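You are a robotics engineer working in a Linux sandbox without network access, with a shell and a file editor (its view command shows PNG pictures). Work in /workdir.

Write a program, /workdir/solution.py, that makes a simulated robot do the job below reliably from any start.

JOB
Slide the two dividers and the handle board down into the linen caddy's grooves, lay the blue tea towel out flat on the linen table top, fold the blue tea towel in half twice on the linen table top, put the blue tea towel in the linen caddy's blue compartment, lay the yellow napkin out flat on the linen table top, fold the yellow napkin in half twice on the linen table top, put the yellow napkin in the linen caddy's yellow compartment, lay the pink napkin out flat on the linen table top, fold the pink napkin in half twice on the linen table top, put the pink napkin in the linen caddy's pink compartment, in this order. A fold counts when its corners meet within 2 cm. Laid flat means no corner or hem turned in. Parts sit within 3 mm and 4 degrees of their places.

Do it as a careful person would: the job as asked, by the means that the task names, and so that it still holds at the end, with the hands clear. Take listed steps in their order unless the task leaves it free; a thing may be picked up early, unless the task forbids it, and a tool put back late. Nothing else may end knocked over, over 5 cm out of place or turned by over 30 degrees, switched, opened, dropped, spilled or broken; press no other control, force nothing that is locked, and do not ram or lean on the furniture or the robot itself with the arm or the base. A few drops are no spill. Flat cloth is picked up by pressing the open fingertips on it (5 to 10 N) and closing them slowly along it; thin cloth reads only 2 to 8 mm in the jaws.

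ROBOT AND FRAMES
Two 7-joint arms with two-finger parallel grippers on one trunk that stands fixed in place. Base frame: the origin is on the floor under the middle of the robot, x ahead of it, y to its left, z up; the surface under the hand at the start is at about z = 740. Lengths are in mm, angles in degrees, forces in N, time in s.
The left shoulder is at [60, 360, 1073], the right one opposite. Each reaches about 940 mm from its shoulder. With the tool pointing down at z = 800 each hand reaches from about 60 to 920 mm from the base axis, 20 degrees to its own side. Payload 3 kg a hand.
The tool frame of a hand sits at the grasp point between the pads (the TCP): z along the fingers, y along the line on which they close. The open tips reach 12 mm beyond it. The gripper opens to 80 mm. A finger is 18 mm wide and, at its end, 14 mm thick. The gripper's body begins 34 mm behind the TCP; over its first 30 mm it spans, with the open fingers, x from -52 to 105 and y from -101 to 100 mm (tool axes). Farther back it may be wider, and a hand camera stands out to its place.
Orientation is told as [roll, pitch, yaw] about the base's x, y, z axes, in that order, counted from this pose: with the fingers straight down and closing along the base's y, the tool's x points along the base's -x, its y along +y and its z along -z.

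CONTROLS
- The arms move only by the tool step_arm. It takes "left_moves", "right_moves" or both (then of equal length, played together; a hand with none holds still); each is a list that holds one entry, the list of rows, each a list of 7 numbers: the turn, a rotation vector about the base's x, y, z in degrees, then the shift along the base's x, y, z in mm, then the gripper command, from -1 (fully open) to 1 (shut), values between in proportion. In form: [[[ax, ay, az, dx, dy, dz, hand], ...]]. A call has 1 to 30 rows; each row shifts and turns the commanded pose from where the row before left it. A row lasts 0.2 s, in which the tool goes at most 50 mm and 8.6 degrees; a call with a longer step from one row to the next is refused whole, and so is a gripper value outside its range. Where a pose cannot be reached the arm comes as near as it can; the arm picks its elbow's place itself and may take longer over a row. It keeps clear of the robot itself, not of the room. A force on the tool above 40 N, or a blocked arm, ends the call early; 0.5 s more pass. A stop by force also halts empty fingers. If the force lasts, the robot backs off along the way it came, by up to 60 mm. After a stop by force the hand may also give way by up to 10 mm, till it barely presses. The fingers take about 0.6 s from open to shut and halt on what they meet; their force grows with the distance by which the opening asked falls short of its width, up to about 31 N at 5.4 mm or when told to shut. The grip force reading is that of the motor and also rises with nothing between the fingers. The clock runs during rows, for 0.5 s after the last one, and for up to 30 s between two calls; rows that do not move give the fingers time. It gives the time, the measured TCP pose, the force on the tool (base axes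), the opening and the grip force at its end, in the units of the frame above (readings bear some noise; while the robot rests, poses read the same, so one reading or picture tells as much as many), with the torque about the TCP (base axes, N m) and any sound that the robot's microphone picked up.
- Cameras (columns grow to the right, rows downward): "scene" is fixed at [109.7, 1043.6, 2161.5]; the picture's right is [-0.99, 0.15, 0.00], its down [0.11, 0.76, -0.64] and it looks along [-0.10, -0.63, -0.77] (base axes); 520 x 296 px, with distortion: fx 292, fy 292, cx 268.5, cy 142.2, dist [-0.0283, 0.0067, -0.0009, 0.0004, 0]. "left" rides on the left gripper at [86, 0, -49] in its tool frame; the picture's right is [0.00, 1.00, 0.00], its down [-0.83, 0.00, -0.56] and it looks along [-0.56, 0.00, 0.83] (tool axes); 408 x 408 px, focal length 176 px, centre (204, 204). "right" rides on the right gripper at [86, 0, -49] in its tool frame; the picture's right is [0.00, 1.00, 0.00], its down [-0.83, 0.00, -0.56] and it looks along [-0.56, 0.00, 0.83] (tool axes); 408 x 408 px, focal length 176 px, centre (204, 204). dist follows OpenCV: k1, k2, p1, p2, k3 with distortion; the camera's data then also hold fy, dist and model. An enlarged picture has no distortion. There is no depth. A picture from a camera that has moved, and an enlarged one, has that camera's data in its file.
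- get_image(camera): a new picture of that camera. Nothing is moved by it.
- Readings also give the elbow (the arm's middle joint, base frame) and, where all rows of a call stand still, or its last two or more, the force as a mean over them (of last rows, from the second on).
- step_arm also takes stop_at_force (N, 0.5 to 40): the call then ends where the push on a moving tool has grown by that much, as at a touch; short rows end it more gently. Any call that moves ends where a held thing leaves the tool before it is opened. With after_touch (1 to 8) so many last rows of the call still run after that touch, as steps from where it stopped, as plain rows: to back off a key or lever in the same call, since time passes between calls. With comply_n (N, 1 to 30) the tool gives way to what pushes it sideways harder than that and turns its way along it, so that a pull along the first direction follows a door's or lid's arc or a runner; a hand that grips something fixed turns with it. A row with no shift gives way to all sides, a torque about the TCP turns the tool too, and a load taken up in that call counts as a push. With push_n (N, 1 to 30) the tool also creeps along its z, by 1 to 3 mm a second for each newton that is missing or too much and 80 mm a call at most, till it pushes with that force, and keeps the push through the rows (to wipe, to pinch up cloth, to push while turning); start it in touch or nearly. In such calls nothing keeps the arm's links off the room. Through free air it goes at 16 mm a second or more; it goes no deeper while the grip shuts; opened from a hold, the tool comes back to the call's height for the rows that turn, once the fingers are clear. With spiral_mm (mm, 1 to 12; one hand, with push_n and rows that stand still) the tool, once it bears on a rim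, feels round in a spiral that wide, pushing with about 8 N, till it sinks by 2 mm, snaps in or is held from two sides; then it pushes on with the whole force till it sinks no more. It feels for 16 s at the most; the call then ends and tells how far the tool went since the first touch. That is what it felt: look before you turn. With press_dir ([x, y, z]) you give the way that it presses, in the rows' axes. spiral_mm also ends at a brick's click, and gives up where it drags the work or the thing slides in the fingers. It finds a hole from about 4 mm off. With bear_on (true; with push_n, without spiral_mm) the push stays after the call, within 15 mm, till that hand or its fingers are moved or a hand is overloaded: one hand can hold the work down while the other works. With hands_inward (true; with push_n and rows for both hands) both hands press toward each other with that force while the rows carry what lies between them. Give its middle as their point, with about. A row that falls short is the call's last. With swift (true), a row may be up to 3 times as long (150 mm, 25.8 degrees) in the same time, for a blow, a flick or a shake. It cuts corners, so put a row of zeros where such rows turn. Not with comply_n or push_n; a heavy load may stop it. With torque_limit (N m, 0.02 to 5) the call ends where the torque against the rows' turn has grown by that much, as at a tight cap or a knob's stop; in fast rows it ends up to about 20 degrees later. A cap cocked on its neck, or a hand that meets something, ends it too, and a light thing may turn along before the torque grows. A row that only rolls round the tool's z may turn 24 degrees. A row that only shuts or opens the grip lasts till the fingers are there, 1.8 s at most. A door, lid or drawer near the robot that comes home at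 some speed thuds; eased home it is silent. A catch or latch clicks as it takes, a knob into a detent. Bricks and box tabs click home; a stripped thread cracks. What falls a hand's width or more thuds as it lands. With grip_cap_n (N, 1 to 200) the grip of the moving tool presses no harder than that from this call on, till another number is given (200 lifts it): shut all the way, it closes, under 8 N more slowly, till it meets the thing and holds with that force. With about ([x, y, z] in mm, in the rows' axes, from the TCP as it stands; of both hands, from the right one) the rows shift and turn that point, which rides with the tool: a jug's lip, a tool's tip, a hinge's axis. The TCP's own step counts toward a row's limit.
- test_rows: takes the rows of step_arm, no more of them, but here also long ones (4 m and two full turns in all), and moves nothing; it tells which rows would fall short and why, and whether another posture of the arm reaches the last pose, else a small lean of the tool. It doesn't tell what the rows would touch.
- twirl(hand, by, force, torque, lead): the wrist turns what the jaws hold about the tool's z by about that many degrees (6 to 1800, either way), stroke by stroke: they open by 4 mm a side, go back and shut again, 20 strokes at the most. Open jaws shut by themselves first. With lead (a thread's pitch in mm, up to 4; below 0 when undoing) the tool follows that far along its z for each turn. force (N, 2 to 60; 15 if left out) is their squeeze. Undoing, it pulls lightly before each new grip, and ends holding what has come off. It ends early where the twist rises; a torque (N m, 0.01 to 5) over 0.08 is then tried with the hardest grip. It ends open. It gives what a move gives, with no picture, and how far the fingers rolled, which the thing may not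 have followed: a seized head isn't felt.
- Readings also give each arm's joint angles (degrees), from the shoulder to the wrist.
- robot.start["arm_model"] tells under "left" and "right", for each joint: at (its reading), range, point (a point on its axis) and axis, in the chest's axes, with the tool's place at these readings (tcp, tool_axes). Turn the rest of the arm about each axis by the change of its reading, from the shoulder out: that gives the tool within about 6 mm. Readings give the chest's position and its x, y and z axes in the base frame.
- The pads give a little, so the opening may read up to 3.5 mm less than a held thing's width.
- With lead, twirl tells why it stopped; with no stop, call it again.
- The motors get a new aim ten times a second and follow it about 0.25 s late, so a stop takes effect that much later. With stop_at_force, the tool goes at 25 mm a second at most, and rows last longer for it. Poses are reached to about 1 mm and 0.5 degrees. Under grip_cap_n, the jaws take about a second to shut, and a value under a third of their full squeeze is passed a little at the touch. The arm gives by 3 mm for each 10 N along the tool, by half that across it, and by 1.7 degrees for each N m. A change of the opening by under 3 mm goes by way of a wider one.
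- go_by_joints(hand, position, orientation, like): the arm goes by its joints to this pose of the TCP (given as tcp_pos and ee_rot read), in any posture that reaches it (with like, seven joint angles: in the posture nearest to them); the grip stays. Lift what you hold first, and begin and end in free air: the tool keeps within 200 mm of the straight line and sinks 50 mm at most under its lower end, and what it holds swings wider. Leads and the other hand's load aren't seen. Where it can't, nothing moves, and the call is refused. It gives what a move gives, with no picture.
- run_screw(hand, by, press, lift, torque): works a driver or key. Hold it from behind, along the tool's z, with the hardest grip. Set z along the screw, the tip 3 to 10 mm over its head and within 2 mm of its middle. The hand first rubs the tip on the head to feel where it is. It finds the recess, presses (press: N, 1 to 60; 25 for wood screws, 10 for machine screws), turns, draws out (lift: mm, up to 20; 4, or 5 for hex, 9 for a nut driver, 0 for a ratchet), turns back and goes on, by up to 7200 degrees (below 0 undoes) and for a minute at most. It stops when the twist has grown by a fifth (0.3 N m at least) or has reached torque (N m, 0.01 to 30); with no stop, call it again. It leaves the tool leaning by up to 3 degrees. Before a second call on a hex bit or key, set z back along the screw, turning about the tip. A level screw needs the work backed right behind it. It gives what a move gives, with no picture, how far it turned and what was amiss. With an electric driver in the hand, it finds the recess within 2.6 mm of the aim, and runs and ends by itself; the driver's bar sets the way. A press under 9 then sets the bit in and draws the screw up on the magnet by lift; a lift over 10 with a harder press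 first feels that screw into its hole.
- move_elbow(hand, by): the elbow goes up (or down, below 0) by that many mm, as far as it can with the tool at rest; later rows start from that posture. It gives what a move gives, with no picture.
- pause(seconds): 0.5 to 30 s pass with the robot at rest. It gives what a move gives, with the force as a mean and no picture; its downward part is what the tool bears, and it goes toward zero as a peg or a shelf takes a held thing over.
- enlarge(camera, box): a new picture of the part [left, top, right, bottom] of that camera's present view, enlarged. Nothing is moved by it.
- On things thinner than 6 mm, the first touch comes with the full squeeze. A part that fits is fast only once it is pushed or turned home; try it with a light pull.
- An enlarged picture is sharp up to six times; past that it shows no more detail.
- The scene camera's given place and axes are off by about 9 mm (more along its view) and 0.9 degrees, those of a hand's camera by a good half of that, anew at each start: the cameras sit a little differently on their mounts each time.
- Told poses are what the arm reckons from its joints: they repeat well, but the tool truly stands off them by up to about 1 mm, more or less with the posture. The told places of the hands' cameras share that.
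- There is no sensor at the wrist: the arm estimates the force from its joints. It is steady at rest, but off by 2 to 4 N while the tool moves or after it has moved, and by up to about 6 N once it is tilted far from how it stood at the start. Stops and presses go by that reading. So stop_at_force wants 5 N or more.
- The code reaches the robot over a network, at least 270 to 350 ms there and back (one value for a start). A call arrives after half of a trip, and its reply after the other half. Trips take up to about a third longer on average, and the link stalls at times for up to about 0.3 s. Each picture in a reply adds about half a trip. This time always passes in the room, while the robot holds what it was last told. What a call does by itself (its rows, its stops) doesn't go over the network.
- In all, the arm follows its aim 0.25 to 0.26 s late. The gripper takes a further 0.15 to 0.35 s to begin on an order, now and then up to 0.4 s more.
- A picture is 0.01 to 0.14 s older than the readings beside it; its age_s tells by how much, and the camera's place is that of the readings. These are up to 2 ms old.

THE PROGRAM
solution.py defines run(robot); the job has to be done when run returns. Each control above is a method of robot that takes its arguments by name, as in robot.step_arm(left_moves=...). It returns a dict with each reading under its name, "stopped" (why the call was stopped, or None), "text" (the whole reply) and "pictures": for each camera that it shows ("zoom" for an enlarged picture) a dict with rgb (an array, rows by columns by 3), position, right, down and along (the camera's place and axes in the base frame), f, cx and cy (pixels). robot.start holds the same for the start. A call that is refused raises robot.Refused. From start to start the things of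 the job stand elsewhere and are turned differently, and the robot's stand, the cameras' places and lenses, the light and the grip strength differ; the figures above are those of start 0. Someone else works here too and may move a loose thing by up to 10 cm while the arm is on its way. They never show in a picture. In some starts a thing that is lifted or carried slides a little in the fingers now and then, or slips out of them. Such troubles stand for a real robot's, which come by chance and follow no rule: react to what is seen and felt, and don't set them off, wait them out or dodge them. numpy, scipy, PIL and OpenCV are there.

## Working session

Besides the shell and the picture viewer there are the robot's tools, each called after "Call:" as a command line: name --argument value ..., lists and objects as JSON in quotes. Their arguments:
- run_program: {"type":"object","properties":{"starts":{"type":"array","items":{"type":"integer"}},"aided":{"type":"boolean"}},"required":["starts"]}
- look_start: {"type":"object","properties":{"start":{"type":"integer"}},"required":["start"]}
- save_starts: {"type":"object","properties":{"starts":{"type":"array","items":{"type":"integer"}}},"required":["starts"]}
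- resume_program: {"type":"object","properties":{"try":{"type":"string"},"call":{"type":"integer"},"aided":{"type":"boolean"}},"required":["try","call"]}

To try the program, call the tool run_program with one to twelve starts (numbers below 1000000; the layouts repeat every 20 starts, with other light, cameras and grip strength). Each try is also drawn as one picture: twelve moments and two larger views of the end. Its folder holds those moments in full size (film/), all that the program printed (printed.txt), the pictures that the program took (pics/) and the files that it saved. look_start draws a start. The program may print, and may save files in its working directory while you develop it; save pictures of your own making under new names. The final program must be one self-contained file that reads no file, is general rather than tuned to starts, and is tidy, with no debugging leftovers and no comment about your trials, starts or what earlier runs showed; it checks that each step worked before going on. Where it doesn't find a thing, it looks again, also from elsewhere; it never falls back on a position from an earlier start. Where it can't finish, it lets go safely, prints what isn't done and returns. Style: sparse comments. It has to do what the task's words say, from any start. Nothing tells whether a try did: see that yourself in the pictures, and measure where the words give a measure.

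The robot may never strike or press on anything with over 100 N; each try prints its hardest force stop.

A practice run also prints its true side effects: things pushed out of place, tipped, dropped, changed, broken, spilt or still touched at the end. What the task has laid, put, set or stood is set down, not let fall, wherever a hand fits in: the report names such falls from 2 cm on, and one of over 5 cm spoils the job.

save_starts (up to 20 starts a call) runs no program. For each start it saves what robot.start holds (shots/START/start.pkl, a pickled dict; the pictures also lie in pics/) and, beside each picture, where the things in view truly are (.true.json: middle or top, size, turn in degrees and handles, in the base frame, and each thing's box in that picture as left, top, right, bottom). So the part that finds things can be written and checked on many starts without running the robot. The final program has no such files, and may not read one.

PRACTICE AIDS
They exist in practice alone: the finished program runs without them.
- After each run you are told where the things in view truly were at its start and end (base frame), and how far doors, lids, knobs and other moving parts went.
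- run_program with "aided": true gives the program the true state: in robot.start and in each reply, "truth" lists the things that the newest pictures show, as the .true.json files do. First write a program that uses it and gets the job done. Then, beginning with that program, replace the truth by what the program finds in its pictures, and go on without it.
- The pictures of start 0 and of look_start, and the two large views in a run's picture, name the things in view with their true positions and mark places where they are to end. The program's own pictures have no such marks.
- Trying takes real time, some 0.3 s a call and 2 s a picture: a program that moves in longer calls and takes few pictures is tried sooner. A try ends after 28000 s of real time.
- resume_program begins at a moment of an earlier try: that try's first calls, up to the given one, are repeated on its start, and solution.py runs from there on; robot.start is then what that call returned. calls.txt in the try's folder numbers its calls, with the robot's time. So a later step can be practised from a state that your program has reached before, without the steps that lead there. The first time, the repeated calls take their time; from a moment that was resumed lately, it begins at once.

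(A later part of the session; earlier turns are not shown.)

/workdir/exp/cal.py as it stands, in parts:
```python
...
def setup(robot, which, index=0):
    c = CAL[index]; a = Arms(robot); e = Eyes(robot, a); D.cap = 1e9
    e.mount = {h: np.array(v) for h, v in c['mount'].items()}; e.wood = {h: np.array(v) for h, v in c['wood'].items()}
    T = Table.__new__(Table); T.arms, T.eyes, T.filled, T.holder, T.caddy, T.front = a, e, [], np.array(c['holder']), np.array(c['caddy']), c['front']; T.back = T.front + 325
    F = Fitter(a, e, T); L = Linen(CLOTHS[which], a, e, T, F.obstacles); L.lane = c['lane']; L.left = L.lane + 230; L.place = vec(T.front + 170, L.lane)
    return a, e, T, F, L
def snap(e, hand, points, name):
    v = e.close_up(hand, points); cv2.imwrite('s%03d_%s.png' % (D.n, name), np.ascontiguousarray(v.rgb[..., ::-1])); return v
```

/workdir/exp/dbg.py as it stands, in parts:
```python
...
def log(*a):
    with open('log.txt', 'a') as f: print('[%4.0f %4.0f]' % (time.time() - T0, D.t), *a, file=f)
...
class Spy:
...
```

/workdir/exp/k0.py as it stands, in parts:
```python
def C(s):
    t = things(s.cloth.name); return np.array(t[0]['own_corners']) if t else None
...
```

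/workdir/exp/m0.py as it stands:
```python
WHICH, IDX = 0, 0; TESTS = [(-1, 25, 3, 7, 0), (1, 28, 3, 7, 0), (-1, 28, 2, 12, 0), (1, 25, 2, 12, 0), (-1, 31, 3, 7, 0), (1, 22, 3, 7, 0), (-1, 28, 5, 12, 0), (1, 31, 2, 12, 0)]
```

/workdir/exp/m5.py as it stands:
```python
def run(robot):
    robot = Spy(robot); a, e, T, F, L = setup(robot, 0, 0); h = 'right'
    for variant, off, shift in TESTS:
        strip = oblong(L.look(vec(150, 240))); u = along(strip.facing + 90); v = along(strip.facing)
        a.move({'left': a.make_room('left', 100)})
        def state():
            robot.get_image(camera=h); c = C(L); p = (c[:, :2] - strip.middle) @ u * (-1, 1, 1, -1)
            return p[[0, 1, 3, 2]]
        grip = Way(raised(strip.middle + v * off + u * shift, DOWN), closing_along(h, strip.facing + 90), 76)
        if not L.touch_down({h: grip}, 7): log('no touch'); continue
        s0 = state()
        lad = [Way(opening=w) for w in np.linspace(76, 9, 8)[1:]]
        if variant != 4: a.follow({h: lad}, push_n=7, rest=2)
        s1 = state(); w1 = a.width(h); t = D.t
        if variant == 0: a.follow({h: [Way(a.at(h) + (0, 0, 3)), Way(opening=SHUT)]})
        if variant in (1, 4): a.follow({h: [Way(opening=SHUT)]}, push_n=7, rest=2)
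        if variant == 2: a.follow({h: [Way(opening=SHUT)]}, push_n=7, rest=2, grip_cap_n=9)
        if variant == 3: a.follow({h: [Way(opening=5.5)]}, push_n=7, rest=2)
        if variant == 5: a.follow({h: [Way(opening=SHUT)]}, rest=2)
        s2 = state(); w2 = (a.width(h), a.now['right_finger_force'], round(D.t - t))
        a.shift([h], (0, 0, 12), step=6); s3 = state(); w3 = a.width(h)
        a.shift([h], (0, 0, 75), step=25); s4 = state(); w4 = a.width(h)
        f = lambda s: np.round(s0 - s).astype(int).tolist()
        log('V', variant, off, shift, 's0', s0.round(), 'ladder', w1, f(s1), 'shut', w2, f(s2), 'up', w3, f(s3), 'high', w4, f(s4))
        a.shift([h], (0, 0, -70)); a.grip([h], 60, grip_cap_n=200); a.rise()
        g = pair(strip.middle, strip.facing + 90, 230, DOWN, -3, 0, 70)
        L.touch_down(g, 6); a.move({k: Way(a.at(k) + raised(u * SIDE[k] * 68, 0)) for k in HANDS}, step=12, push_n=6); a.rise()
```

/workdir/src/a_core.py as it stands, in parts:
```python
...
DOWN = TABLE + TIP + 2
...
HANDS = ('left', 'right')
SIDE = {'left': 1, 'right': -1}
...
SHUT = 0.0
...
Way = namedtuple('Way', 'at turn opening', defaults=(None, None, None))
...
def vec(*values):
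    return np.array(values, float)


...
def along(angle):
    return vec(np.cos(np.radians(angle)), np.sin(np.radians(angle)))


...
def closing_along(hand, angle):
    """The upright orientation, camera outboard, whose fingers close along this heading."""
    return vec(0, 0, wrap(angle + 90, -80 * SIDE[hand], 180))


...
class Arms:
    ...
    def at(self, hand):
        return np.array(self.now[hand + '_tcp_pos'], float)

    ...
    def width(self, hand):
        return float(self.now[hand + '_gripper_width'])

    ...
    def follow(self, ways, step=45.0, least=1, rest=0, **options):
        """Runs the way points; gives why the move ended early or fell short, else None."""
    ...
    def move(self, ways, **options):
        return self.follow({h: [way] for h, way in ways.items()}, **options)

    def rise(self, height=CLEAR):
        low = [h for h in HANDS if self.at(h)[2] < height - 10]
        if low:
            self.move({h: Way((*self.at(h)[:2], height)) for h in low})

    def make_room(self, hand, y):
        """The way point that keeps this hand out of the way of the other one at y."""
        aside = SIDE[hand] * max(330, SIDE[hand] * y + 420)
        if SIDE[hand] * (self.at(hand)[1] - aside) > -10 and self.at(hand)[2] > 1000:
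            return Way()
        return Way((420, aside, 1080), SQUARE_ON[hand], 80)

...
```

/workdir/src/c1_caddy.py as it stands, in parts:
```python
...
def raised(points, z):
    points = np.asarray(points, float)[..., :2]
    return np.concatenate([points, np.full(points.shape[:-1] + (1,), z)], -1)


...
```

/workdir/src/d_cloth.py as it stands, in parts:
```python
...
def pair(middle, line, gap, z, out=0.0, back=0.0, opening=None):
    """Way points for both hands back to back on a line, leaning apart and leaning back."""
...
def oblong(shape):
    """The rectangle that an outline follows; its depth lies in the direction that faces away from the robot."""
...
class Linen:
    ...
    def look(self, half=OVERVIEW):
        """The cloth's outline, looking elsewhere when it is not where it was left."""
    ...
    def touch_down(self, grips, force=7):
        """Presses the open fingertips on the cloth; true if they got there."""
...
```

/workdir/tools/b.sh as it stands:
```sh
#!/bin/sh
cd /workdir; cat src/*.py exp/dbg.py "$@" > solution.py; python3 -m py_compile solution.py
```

```bash
cd /workdir; d=$(ls -d runs/* | tail -1); grep -v look $d/log.txt | cut -c13-200; python3 - <<'E'
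import cv2, numpy as np, glob
d=sorted(glob.glob('runs/*'))[-1]
fs=sorted(glob.glob(d+'/s0*.png'))
ims=[]
for f in fs:
    im=np.clip(cv2.imread(f)*1.6,0,255).astype(np.uint8)[40:330]; cv2.putText(im,f.split('/')[-1][:-4],(4,18),0,.6,(0,255,255),2); ims.append(im)
rows=[np.hstack(ims[i:i+3]) for i in range(0,len(ims)-2,3)]
cv2.imwrite('view/a.png',np.vstack(rows))
E
```

```text
strip mid [494. -80.] f 8 d 131 w 399 [391, 6, 397, 5, 395, 392] [[-63, -197, 1], [-62, 194, 1], [-57, 198, 1], [-58, -199, 1]]
STOP stopped in row 7 (right hand): the held thing left the tool; the commanded pose is now the ['right_moves'] 
30 3.3 [(754.5, 7), (21.8, 9, 754.1, 0.2), (8.2, 3, 754.9, 0.0), 2.3, (2.3, 0, 786.1, 0.0)]
STOP stopped in row 10 (right hand): the held thing left the tool; the commanded pose is now th ['right_moves'] 
45 2.6 [(754.1, 8), (35.1, 2, 754.0, -0.3), (8.6, 7, 754.2, -0.4), 3.1, (3.1, 1, 783.4, -0.4)]
45 6 [(756.4, 10), (26.5, 6, 755.1, -0.2), (9.4, 10, 754.6, -0.2), 5.9, (2.7, 2, 782.2, 0.1)]
STOP stopped in row 10 (right hand): the force on the tool passed its limit at 40 N (the readin ['right_moves'] [([420.3, 669.8, 1080.3], [-0.4, -0.3, -0.9]), ([430.2, -113.0, 754.7], [-3.
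30 6 [(755.6, 10), (21.4, 6, 754.7, 0.0), (9.4, 5, 754.6, 0.0), 2.3, (2.3, 0, 785.1, 0.0)]
45 0.5 [(754.2, 7), (26.9, 7, 754.3, 0.1), (9.4, 7, 754.6, -0.1), 2.7, (2.7, 1, 783.4, -0.2)]
STOP stopped in row 5 (right hand): the force on the tool passed its limit at 40 N (the reading ['right_moves'] [([420.2, 669.6, 1080.5], [-0.7, 0.3, -1.6]), ([449.3, -238.9, 754.6], [-2.5
60 2.2 [(753.9, 7), (57.7, 2, 754.6, 0.0), (8.6, 9, 754.7, 0.0), 3.5, (3.5, 0, 784.0, 0.0)]
```

View /workdir/view/a.png

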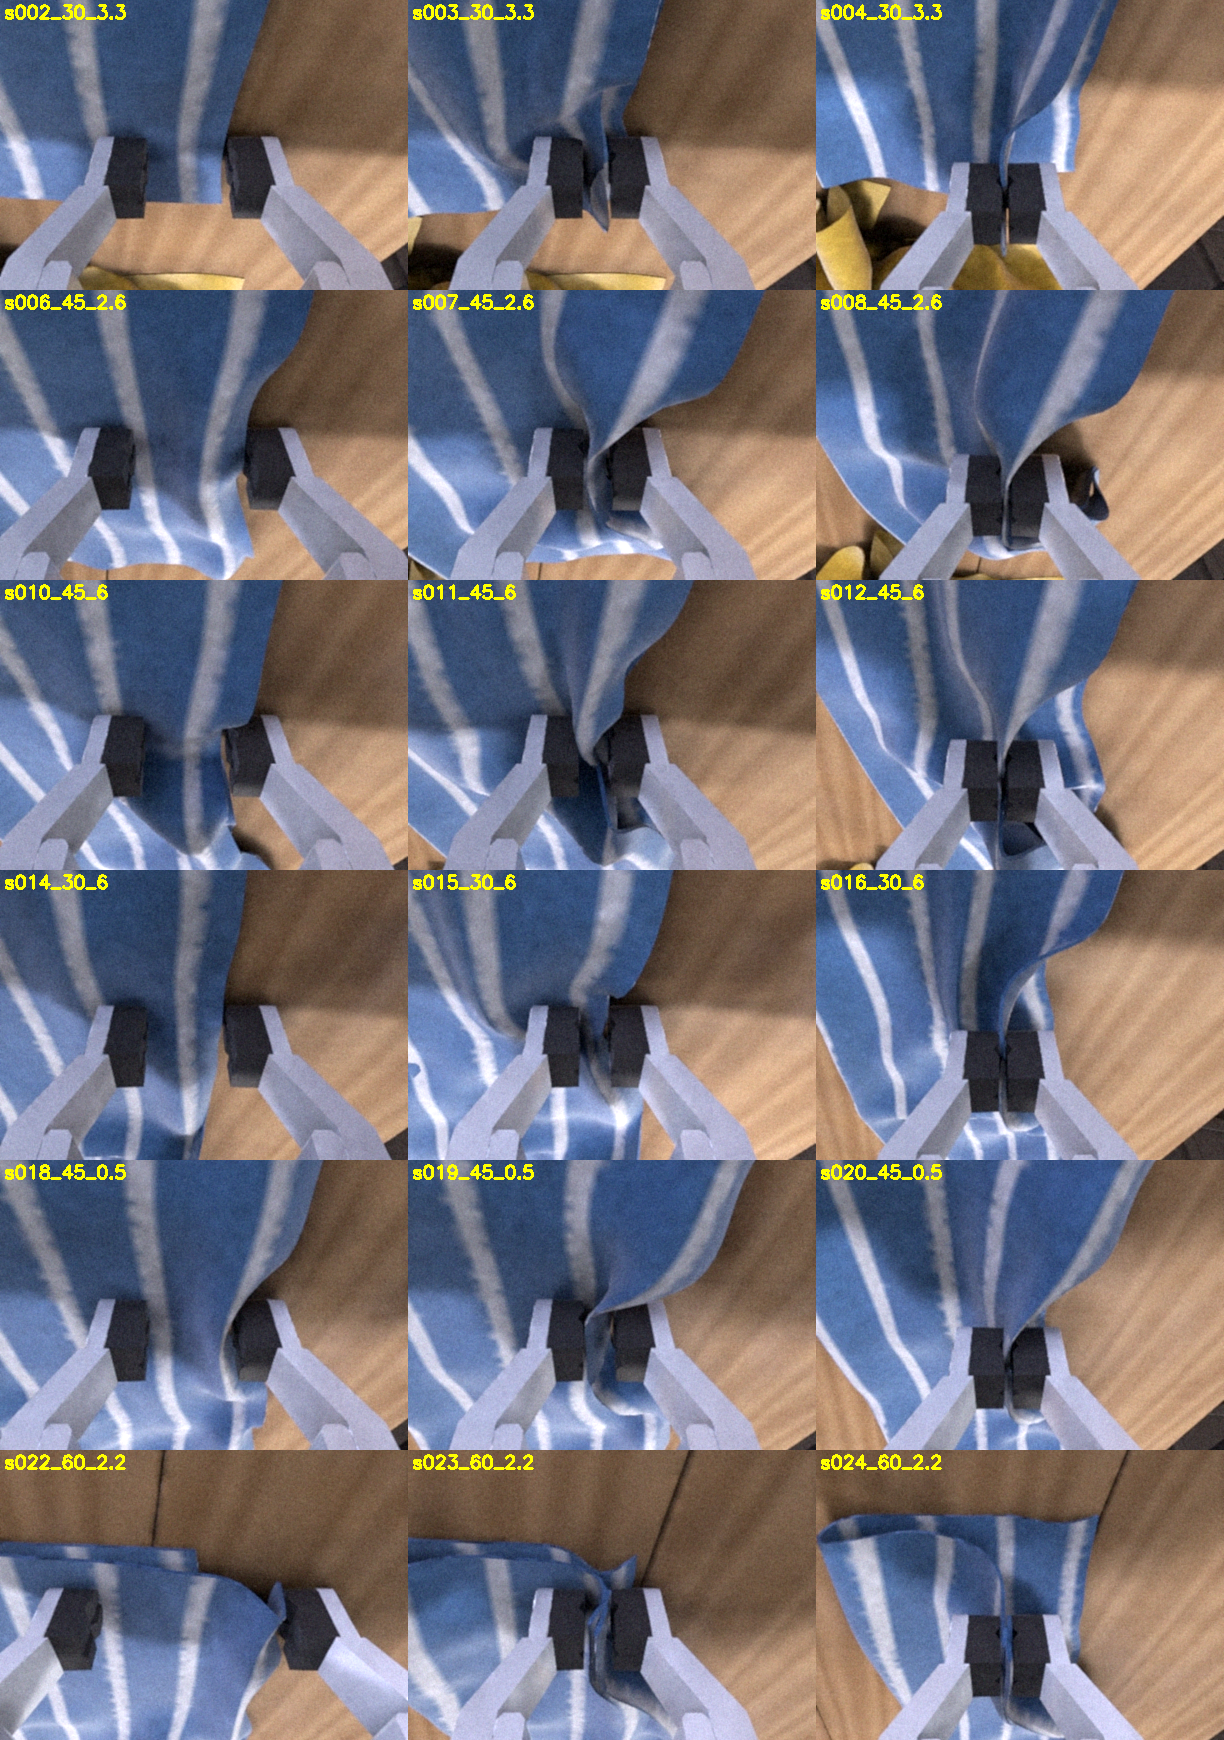

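```bash
cd /workdir; for d in runs/038* runs/039* runs/040*; do grep -h -E " FOLD mid|STOW" $d/log.txt | cut -c13-200 | sed "s/^/${d: -3} /; s/mid \[[^]]*\]//"; done | head -40
```

```text
t28 FOLD  f 9 d 129 w 259 true [11, 250, 12, 249, 255, 244] [[-51, 126, 1], [-61, 122, 1], [-69, -128, 2], [-58, -123, 2]]
t28 FOLD  f -2 d 131 w 133 true [4, 44, 36, 18, 44, 22] [[-66, -58, 1], [-66, -62, 1], [-22, -60, 1], [-55, -44, 1]]
t28 STOW True [4, 4, 8, 10, 3, 8] [[-72, 53, 9], [-69, 53, 11], [-71, 50, 9], [-63, 48, 10]] caddy [ 628.  -393.1    0.6]
160 FOLD  f 7 d 129 w 399 true [393, 3, 392, 4, 395, 390] [[-61, 200, 1], [-56, -193, 6], [-58, -195, 8], [-63, 197, 2]]
160 FOLD  f 0 d 201 w 135 true [33, 40, 9, 4, 12, 36] [[-92, -65, 2], [-104, -33, 1], [-80, -66, 1], [-89, -67, 3]]
160 STOW True [52, 40, 17, 2, 15, 53] [[-71, 73, 11], [-26, 99, 9], [-64, 86, 9], [-71, 71, 12]] caddy [ 675.8 -396.5   -0.3]
161 FOLD  f 8 d 126 w 395 true [395, 14, 393, 25, 403, 385] [[-56, 202, 4], [-58, -193, 7], [-49, -201, 1], [-33, 192, 1]]
162 FOLD  f 8 d 129 w 398 true [396, 2, 384, 19, 398, 382] [[-48, 201, 1], [-57, -195, 2], [-57, -197, 3], [-49, 187, 14]]
162 FOLD  f 1 d 198 w 135 true [17, 9, 20, 17, 12, 25] [[-89, -67, 6], [-96, -52, 2], [-88, -56, 1], [-78, -62, 17]]
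162 STOW True [2, 7, 30, 24, 6, 23] [[-53, 92, 12], [-54, 90, 11], [-55, 97, 9], [-51, 73, 26]] caddy [ 625.8 -445.8    0. ]
164 FOLD  f 8 d 131 w 399 true [391, 6, 397, 5, 395, 392] [[-63, -197, 1], [-62, 194, 1], [-57, 198, 1], [-58, -198, 1]]
164 FOLD  f 5 d 192 w 133 true [9, 9, 14, 12, 8, 21] [[-88, -60, 1], [-84, -68, 2], [-93, -65, 2], [-97, -52, 1]]
164 STOW True [7, 3, 5, 3, 8, 4] [[-58, 80, 9], [-63, 77, 13], [-65, 78, 11], [-60, 78, 10]] caddy [ 625.4 -493.2    0.4]
165 FOLD  f 9 d 129 w 399 true [394, 7, 392, 12, 398, 389] [[-54, 199, 4], [-62, -195, 3], [-56, -199, 3], [-44, 193, 1]]
165 FOLD  f -2 d 204 w 132 true [14, 21, 8, 13, 20, 14] [[-95, -66, 11], [-86, -62, 1], [-103, -50, 1], [-97, -55, 4]]
165 STOW True [59, 49, 15, 28, 16, 39] [[-71, 69, 11], [-13, 77, 9], [-62, 82, 9], [-50, 86, 17]] caddy [ 677.6 -293.5    0.5]
170 FOLD  f 8 d 128 w 397 true [388, 10, 393, 10, 387, 394] [[-58, 192, 9], [-48, -196, 10], [-53, -195, 1], [-59, 198, 1]]
170 FOLD  f -2 d 213 w 134 true [8, 7, 35, 35, 3, 38] [[-85, -66, 8], [-81, -67, 1], [-86, -68, 6], [-108, -40, 2]]
170 STOW True [28, 39, 23, 53, 35, 45] [[-85, 62, 15], [-58, 56, 9], [-69, 93, 13], [-47, 99, 13]] caddy [ 724.7 -396.7   -0.3]
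173 FOLD  f 9 d 128 w 397 true [391, 12, 394, 8, 394, 391] [[-58, 195, 8], [-48, -195, 5], [-59, -199, 1], [-55, 196, 1]]
```

```bash
cd /workdir; cat > exp/m9.py <<'E'
TESTS = [(76, 7, 'air', 0, 0), (76, 13, 'std', 0, 62), (54, 7, 'std', 0, -62), (76, 7, 'std', -40, 120), (76, 7, 'slow', 0, -120), (64, 7, 'air', -40, 30)]
def run(robot):
    robot = Spy(robot); a, e, T, F, L = setup(robot, 0, 0); h = 'right'
    strip = oblong(L.look(vec(150, 240))); u = along(strip.facing + 90); v = along(strip.facing)
    for W, f, mode, off, shift in TESTS:
        a.move({'left': a.make_room('left', 200)})
        def state():
            robot.get_image(camera=h); c = C(L); p = (c[:, :2] - strip.middle) @ u * (-1, 1, 1, -1)
            return p[[0, 1, 3, 2]]
        grip = Way(raised(strip.middle + v * off + u * shift, DOWN), closing_along(h, strip.facing + 90), W)
        if not L.touch_down({h: grip}, 7): log('no touch'); continue
        s0 = state(); out = []; w = W
        def note(n): out.append((n, a.width(h), np.round(s0 - state()).astype(int).tolist()))
        for to in (24, 15, 9):
            if mode == 'air' and to < 20: break
            n = max(1, int((w - to) / (4 if mode == 'slow' else 10)))
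            a.follow({h: [Way(opening=x) for x in np.linspace(w, to, n + 1)[1:]]}, push_n=f, rest=2); w = to; note(to)
        p = a.at(h); snap(e, h, [p + (x, y, z) for x in (-60, 5) for y in (-42, 42) for z in (15, -14)], f'{W}_{mode}')
        if mode == 'air': a.shift([h], (0, 0, 7)); a.grip([h], SHUT)
        else: a.follow({h: [Way(a.at(h) + (0, 0, 3 + (f - 7) * .3)), Way(opening=SHUT)]})
        note('shut')
        a.shift([h], (0, 0, 12), step=6); note('up')
        p = a.at(h); snap(e, h, [p + (x, y, z) for x in (-60, 5) for y in (-42, 42) for z in (15, -14)], f'{W}_{mode}')
        log('V', W, f, mode, off, shift, s0.round(), str(out).replace(', ', ',').replace("'", ''))
        a.grip([h], 60); a.rise()
        g = pair(strip.middle, strip.facing + 90, 290, DOWN, -3, 0, 70)
        L.touch_down(g, 6); a.move({k: Way(a.at(k) + raised(u * SIDE[k] * (W / 2 + 2), 0)) for k in HANDS}, step=12, push_n=6); a.rise()
E
tools/b.sh exp/k0.py exp/cal.py exp/m0.py exp/m9.py
```

```text
(no output)
```

Call:
resume_program --try "040_start164" --call 161 --aided true

```text
start 164: the program ran to its end; ended at 647 s after 152 calls; force stops 0; side effects: ln end on the floor; ln divider0 on the floor; ln divider1 on the floor; picture: runs/054_start164/film.png
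truly, at the start (base frame, mm): caddy handle board middle [771.0, -183.0, 780.0], turned -86.0 degrees; white divider middle [695.0, -188.0, 765.0], turned -86.0 degrees; white divider middle [733.0, -186.0, 765.0], turned -86.0 degrees; blue tea towel middle [550.0, -93.0, 756.0], its own corners [[515.0, -39.0, 741.0], [432.0, -131.0, 741.0], [628.0, -135.0, 741.0], [572.0, 33.0, 741.0]], 41% lying open; linen table top top [674.0, -111.0, 740.0], turned -90.0 degrees; linen caddy's blue compartment top [626.0, -495.0, 748.0], turned -90.0 degrees; yellow napkin middle [477.0, 221.0, 757.0], its own corners [[418.0, 308.0, 741.0], [379.0, 180.0, 741.0], [504.0, 148.0, 741.0], [598.0, 246.0, 741.0]], 31% lying open; linen caddy's yellow compartment top [460.0, -495.0, 748.0], turned -90.0 degrees; pink napkin middle [741.0, 259.0, 757.0], its own corners [[762.0, 385.0, 769.0], [744.0, 314.0, 741.0], [786.0, 149.0, 741.0], [654.0, 245.0, 741.0]], 32% lying open; linen caddy's pink compartment top [792.0, -495.0, 748.0], turned -90.0 degrees; linen caddy middle [626.0, -495.0, 779.0], turned -90.0 degrees; slotted holder middle [733.0, -186.0, 748.0], turned -86.0 degrees
truly, at the end (base frame, mm): blue tea towel middle [483.0, -65.0, 742.0], its own corners [[434.0, -262.0, 741.0], [403.0, 121.0, 741.0], [410.0, 131.0, 741.0], [439.0, -264.0, 741.0]], 51% lying open; linen table top top [674.0, -111.0, 740.0], turned -90.0 degrees; linen caddy's blue compartment top [626.0, -495.0, 748.0], turned -90.0 degrees; yellow napkin middle [477.0, 221.0, 757.0], its own corners [[418.0, 308.0, 741.0], [379.0, 180.0, 741.0], [504.0, 148.0, 741.0], [598.0, 246.0, 741.0]], 31% lying open; linen caddy's yellow compartment top [460.0, -495.0, 748.0], turned -90.0 degrees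; pink napkin middle [741.0, 259.0, 757.0], its own corners [[762.0, 385.0, 769.0], [744.0, 314.0, 741.0], [786.0, 149.0, 741.0], [654.0, 245.0, 741.0]], 32% lying open; linen caddy's pink compartment top [792.0, -495.0, 748.0], turned -90.0 degrees; slotted holder middle [733.0, -185.0, 748.0], turned -86.0 degrees; linen caddy middle [626.0, -495.0, 779.0], turned -90.0 degrees; caddy leaflet middle [919.0, -52.0, 873.0], turned -91.0 degrees
```

```bash
cd /workdir; d=$(ls -d runs/* | tail -1); grep -v look $d/log.txt | cut -c13-240; python3 - <<'E'
import cv2, numpy as np, glob
d=sorted(glob.glob('runs/*'))[-1]
fs=sorted(glob.glob(d+'/s0*.png'))
ims=[]
for f in fs:
    im=np.clip(cv2.imread(f)*1.6,0,255).astype(np.uint8)[20:380]; cv2.putText(im,f.split('/')[-1][:-4],(4,18),0,.6,(0,255,255),2); ims.append(im)
while len(ims)%4: ims.append(ims[0]*0)
rows=[np.hstack(ims[i:i+4]) for i in range(0,len(ims),4)]
cv2.imwrite('view/a.png',np.vstack(rows))
E
```

```text
V 76 7 air 0 0 [197. 194. 199. 198.] [(24,22.6,[26,24,26,23]),(shut,3.1,[34,30,34,21]),(up,3.1,[37,30,37,21])]
STOP stopped in row 2 (right hand): the held thing left the tool; the commanded pose is now the ['right_moves', 'push_n'] 
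V 76 13 std 0 62 [195. 199. 191. 206.] [(24,23.8,[26,26,25,24]),(15,14.8,[31,30,29,23]),(9,8.2,[34,33,31,23]),(shut,3.1,[34,35,31,24]),(up,3.1,[34,37,31,26])]
V 54 7 std 0 -62 [193. 199. 186. 210.] [(24,23.8,[15,14,10,14]),(15,14.8,[19,17,13,16]),(9,8.2,[19,17,13,16]),(shut,2.3,[19,17,12,16]),(up,2.3,[19,17,12,16])]
V 76 7 std -40 120 [194. 201. 189. 207.] [(24,23.8,[27,25,27,24]),(15,15.2,[31,25,30,19]),(9,12.9,[31,25,30,18]),(shut,4.3,[34,22,30,11]),(up,4.3,[35,24,32,11])]
V 76 7 slow 0 -120 [175. 214. 169. 220.] [(24,23.0,[17,21,17,21]),(15,14.8,[17,25,18,25]),(9,8.2,[18,29,18,28]),(shut,3.1,[18,31,18,29]),(up,3.1,[22,31,21,29])]
V 64 7 air -40 30 [181. 209. 182. 210.] [(24,23.4,[25,19,25,18]),(shut,4.7,[40,28,32,18]),(up,4.7,[40,29,32,18])]
```

View /workdir/view/a.png

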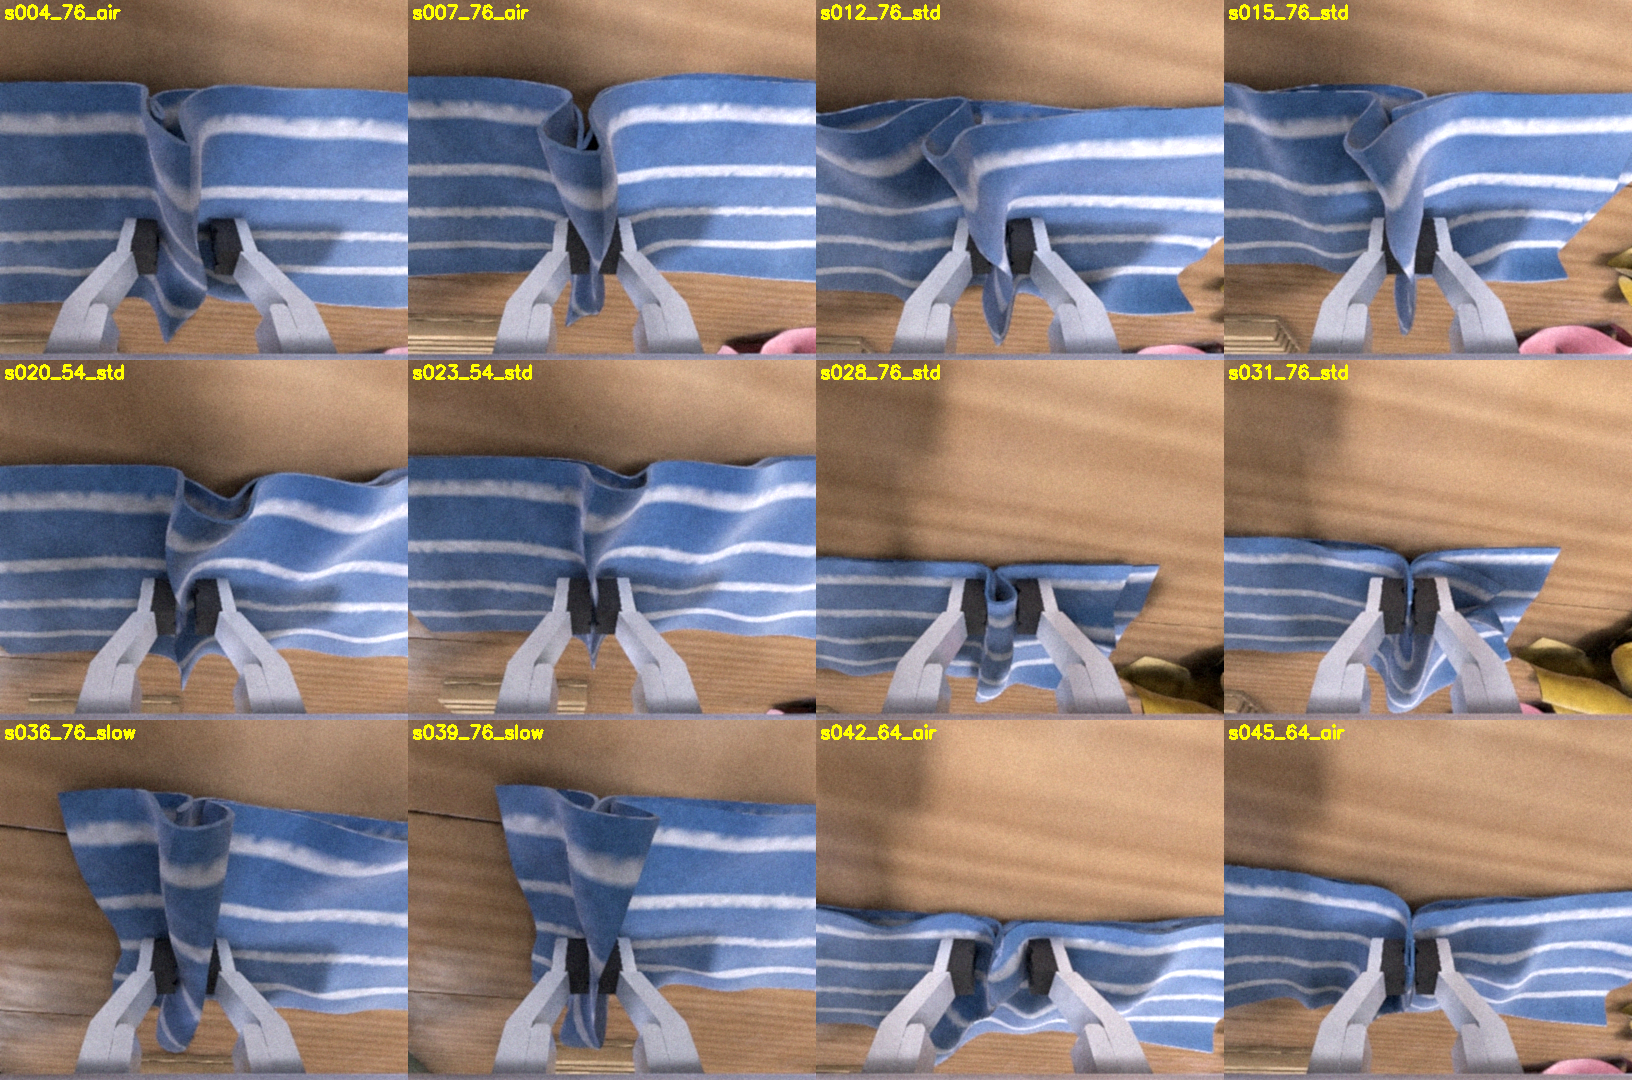

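```bash
cd /workdir; wc -l src/*.py exp/*.py | tail -40
```

```text
    14 exp/e3.py
    44 exp/e4.py
    49 exp/e5.py
    15 exp/e6.py
    27 exp/e7.py
    38 exp/e8.py
    12 exp/e9.py
   116 exp/f1.py
    66 exp/f2.py
    25 exp/g1.py
    33 exp/g2.py
    45 exp/h0.py
     5 exp/h1.py
    13 exp/h2.py
    17 exp/h3.py
    17 exp/h4.py
    16 exp/h5.py
    13 exp/h6.py
     6 exp/h7.py
    15 exp/h8.py
    13 exp/h9.py
    44 exp/k0.py
     8 exp/k1.py
    11 exp/k2.py
    26 exp/k3.py
     1 exp/k4.py
     1 exp/m0.py
    22 exp/m1.py
    37 exp/m2.py
    17 exp/m3.py
    19 exp/m4.py
    27 exp/m5.py
    43 exp/m6.py
    48 exp/m7.py
    29 exp/m8.py
    27 exp/m9.py
   281 exp/old_d.py
   519 exp/old_d_cloth_ctx7.py
    10 exp/t1.py
  3794 total
```

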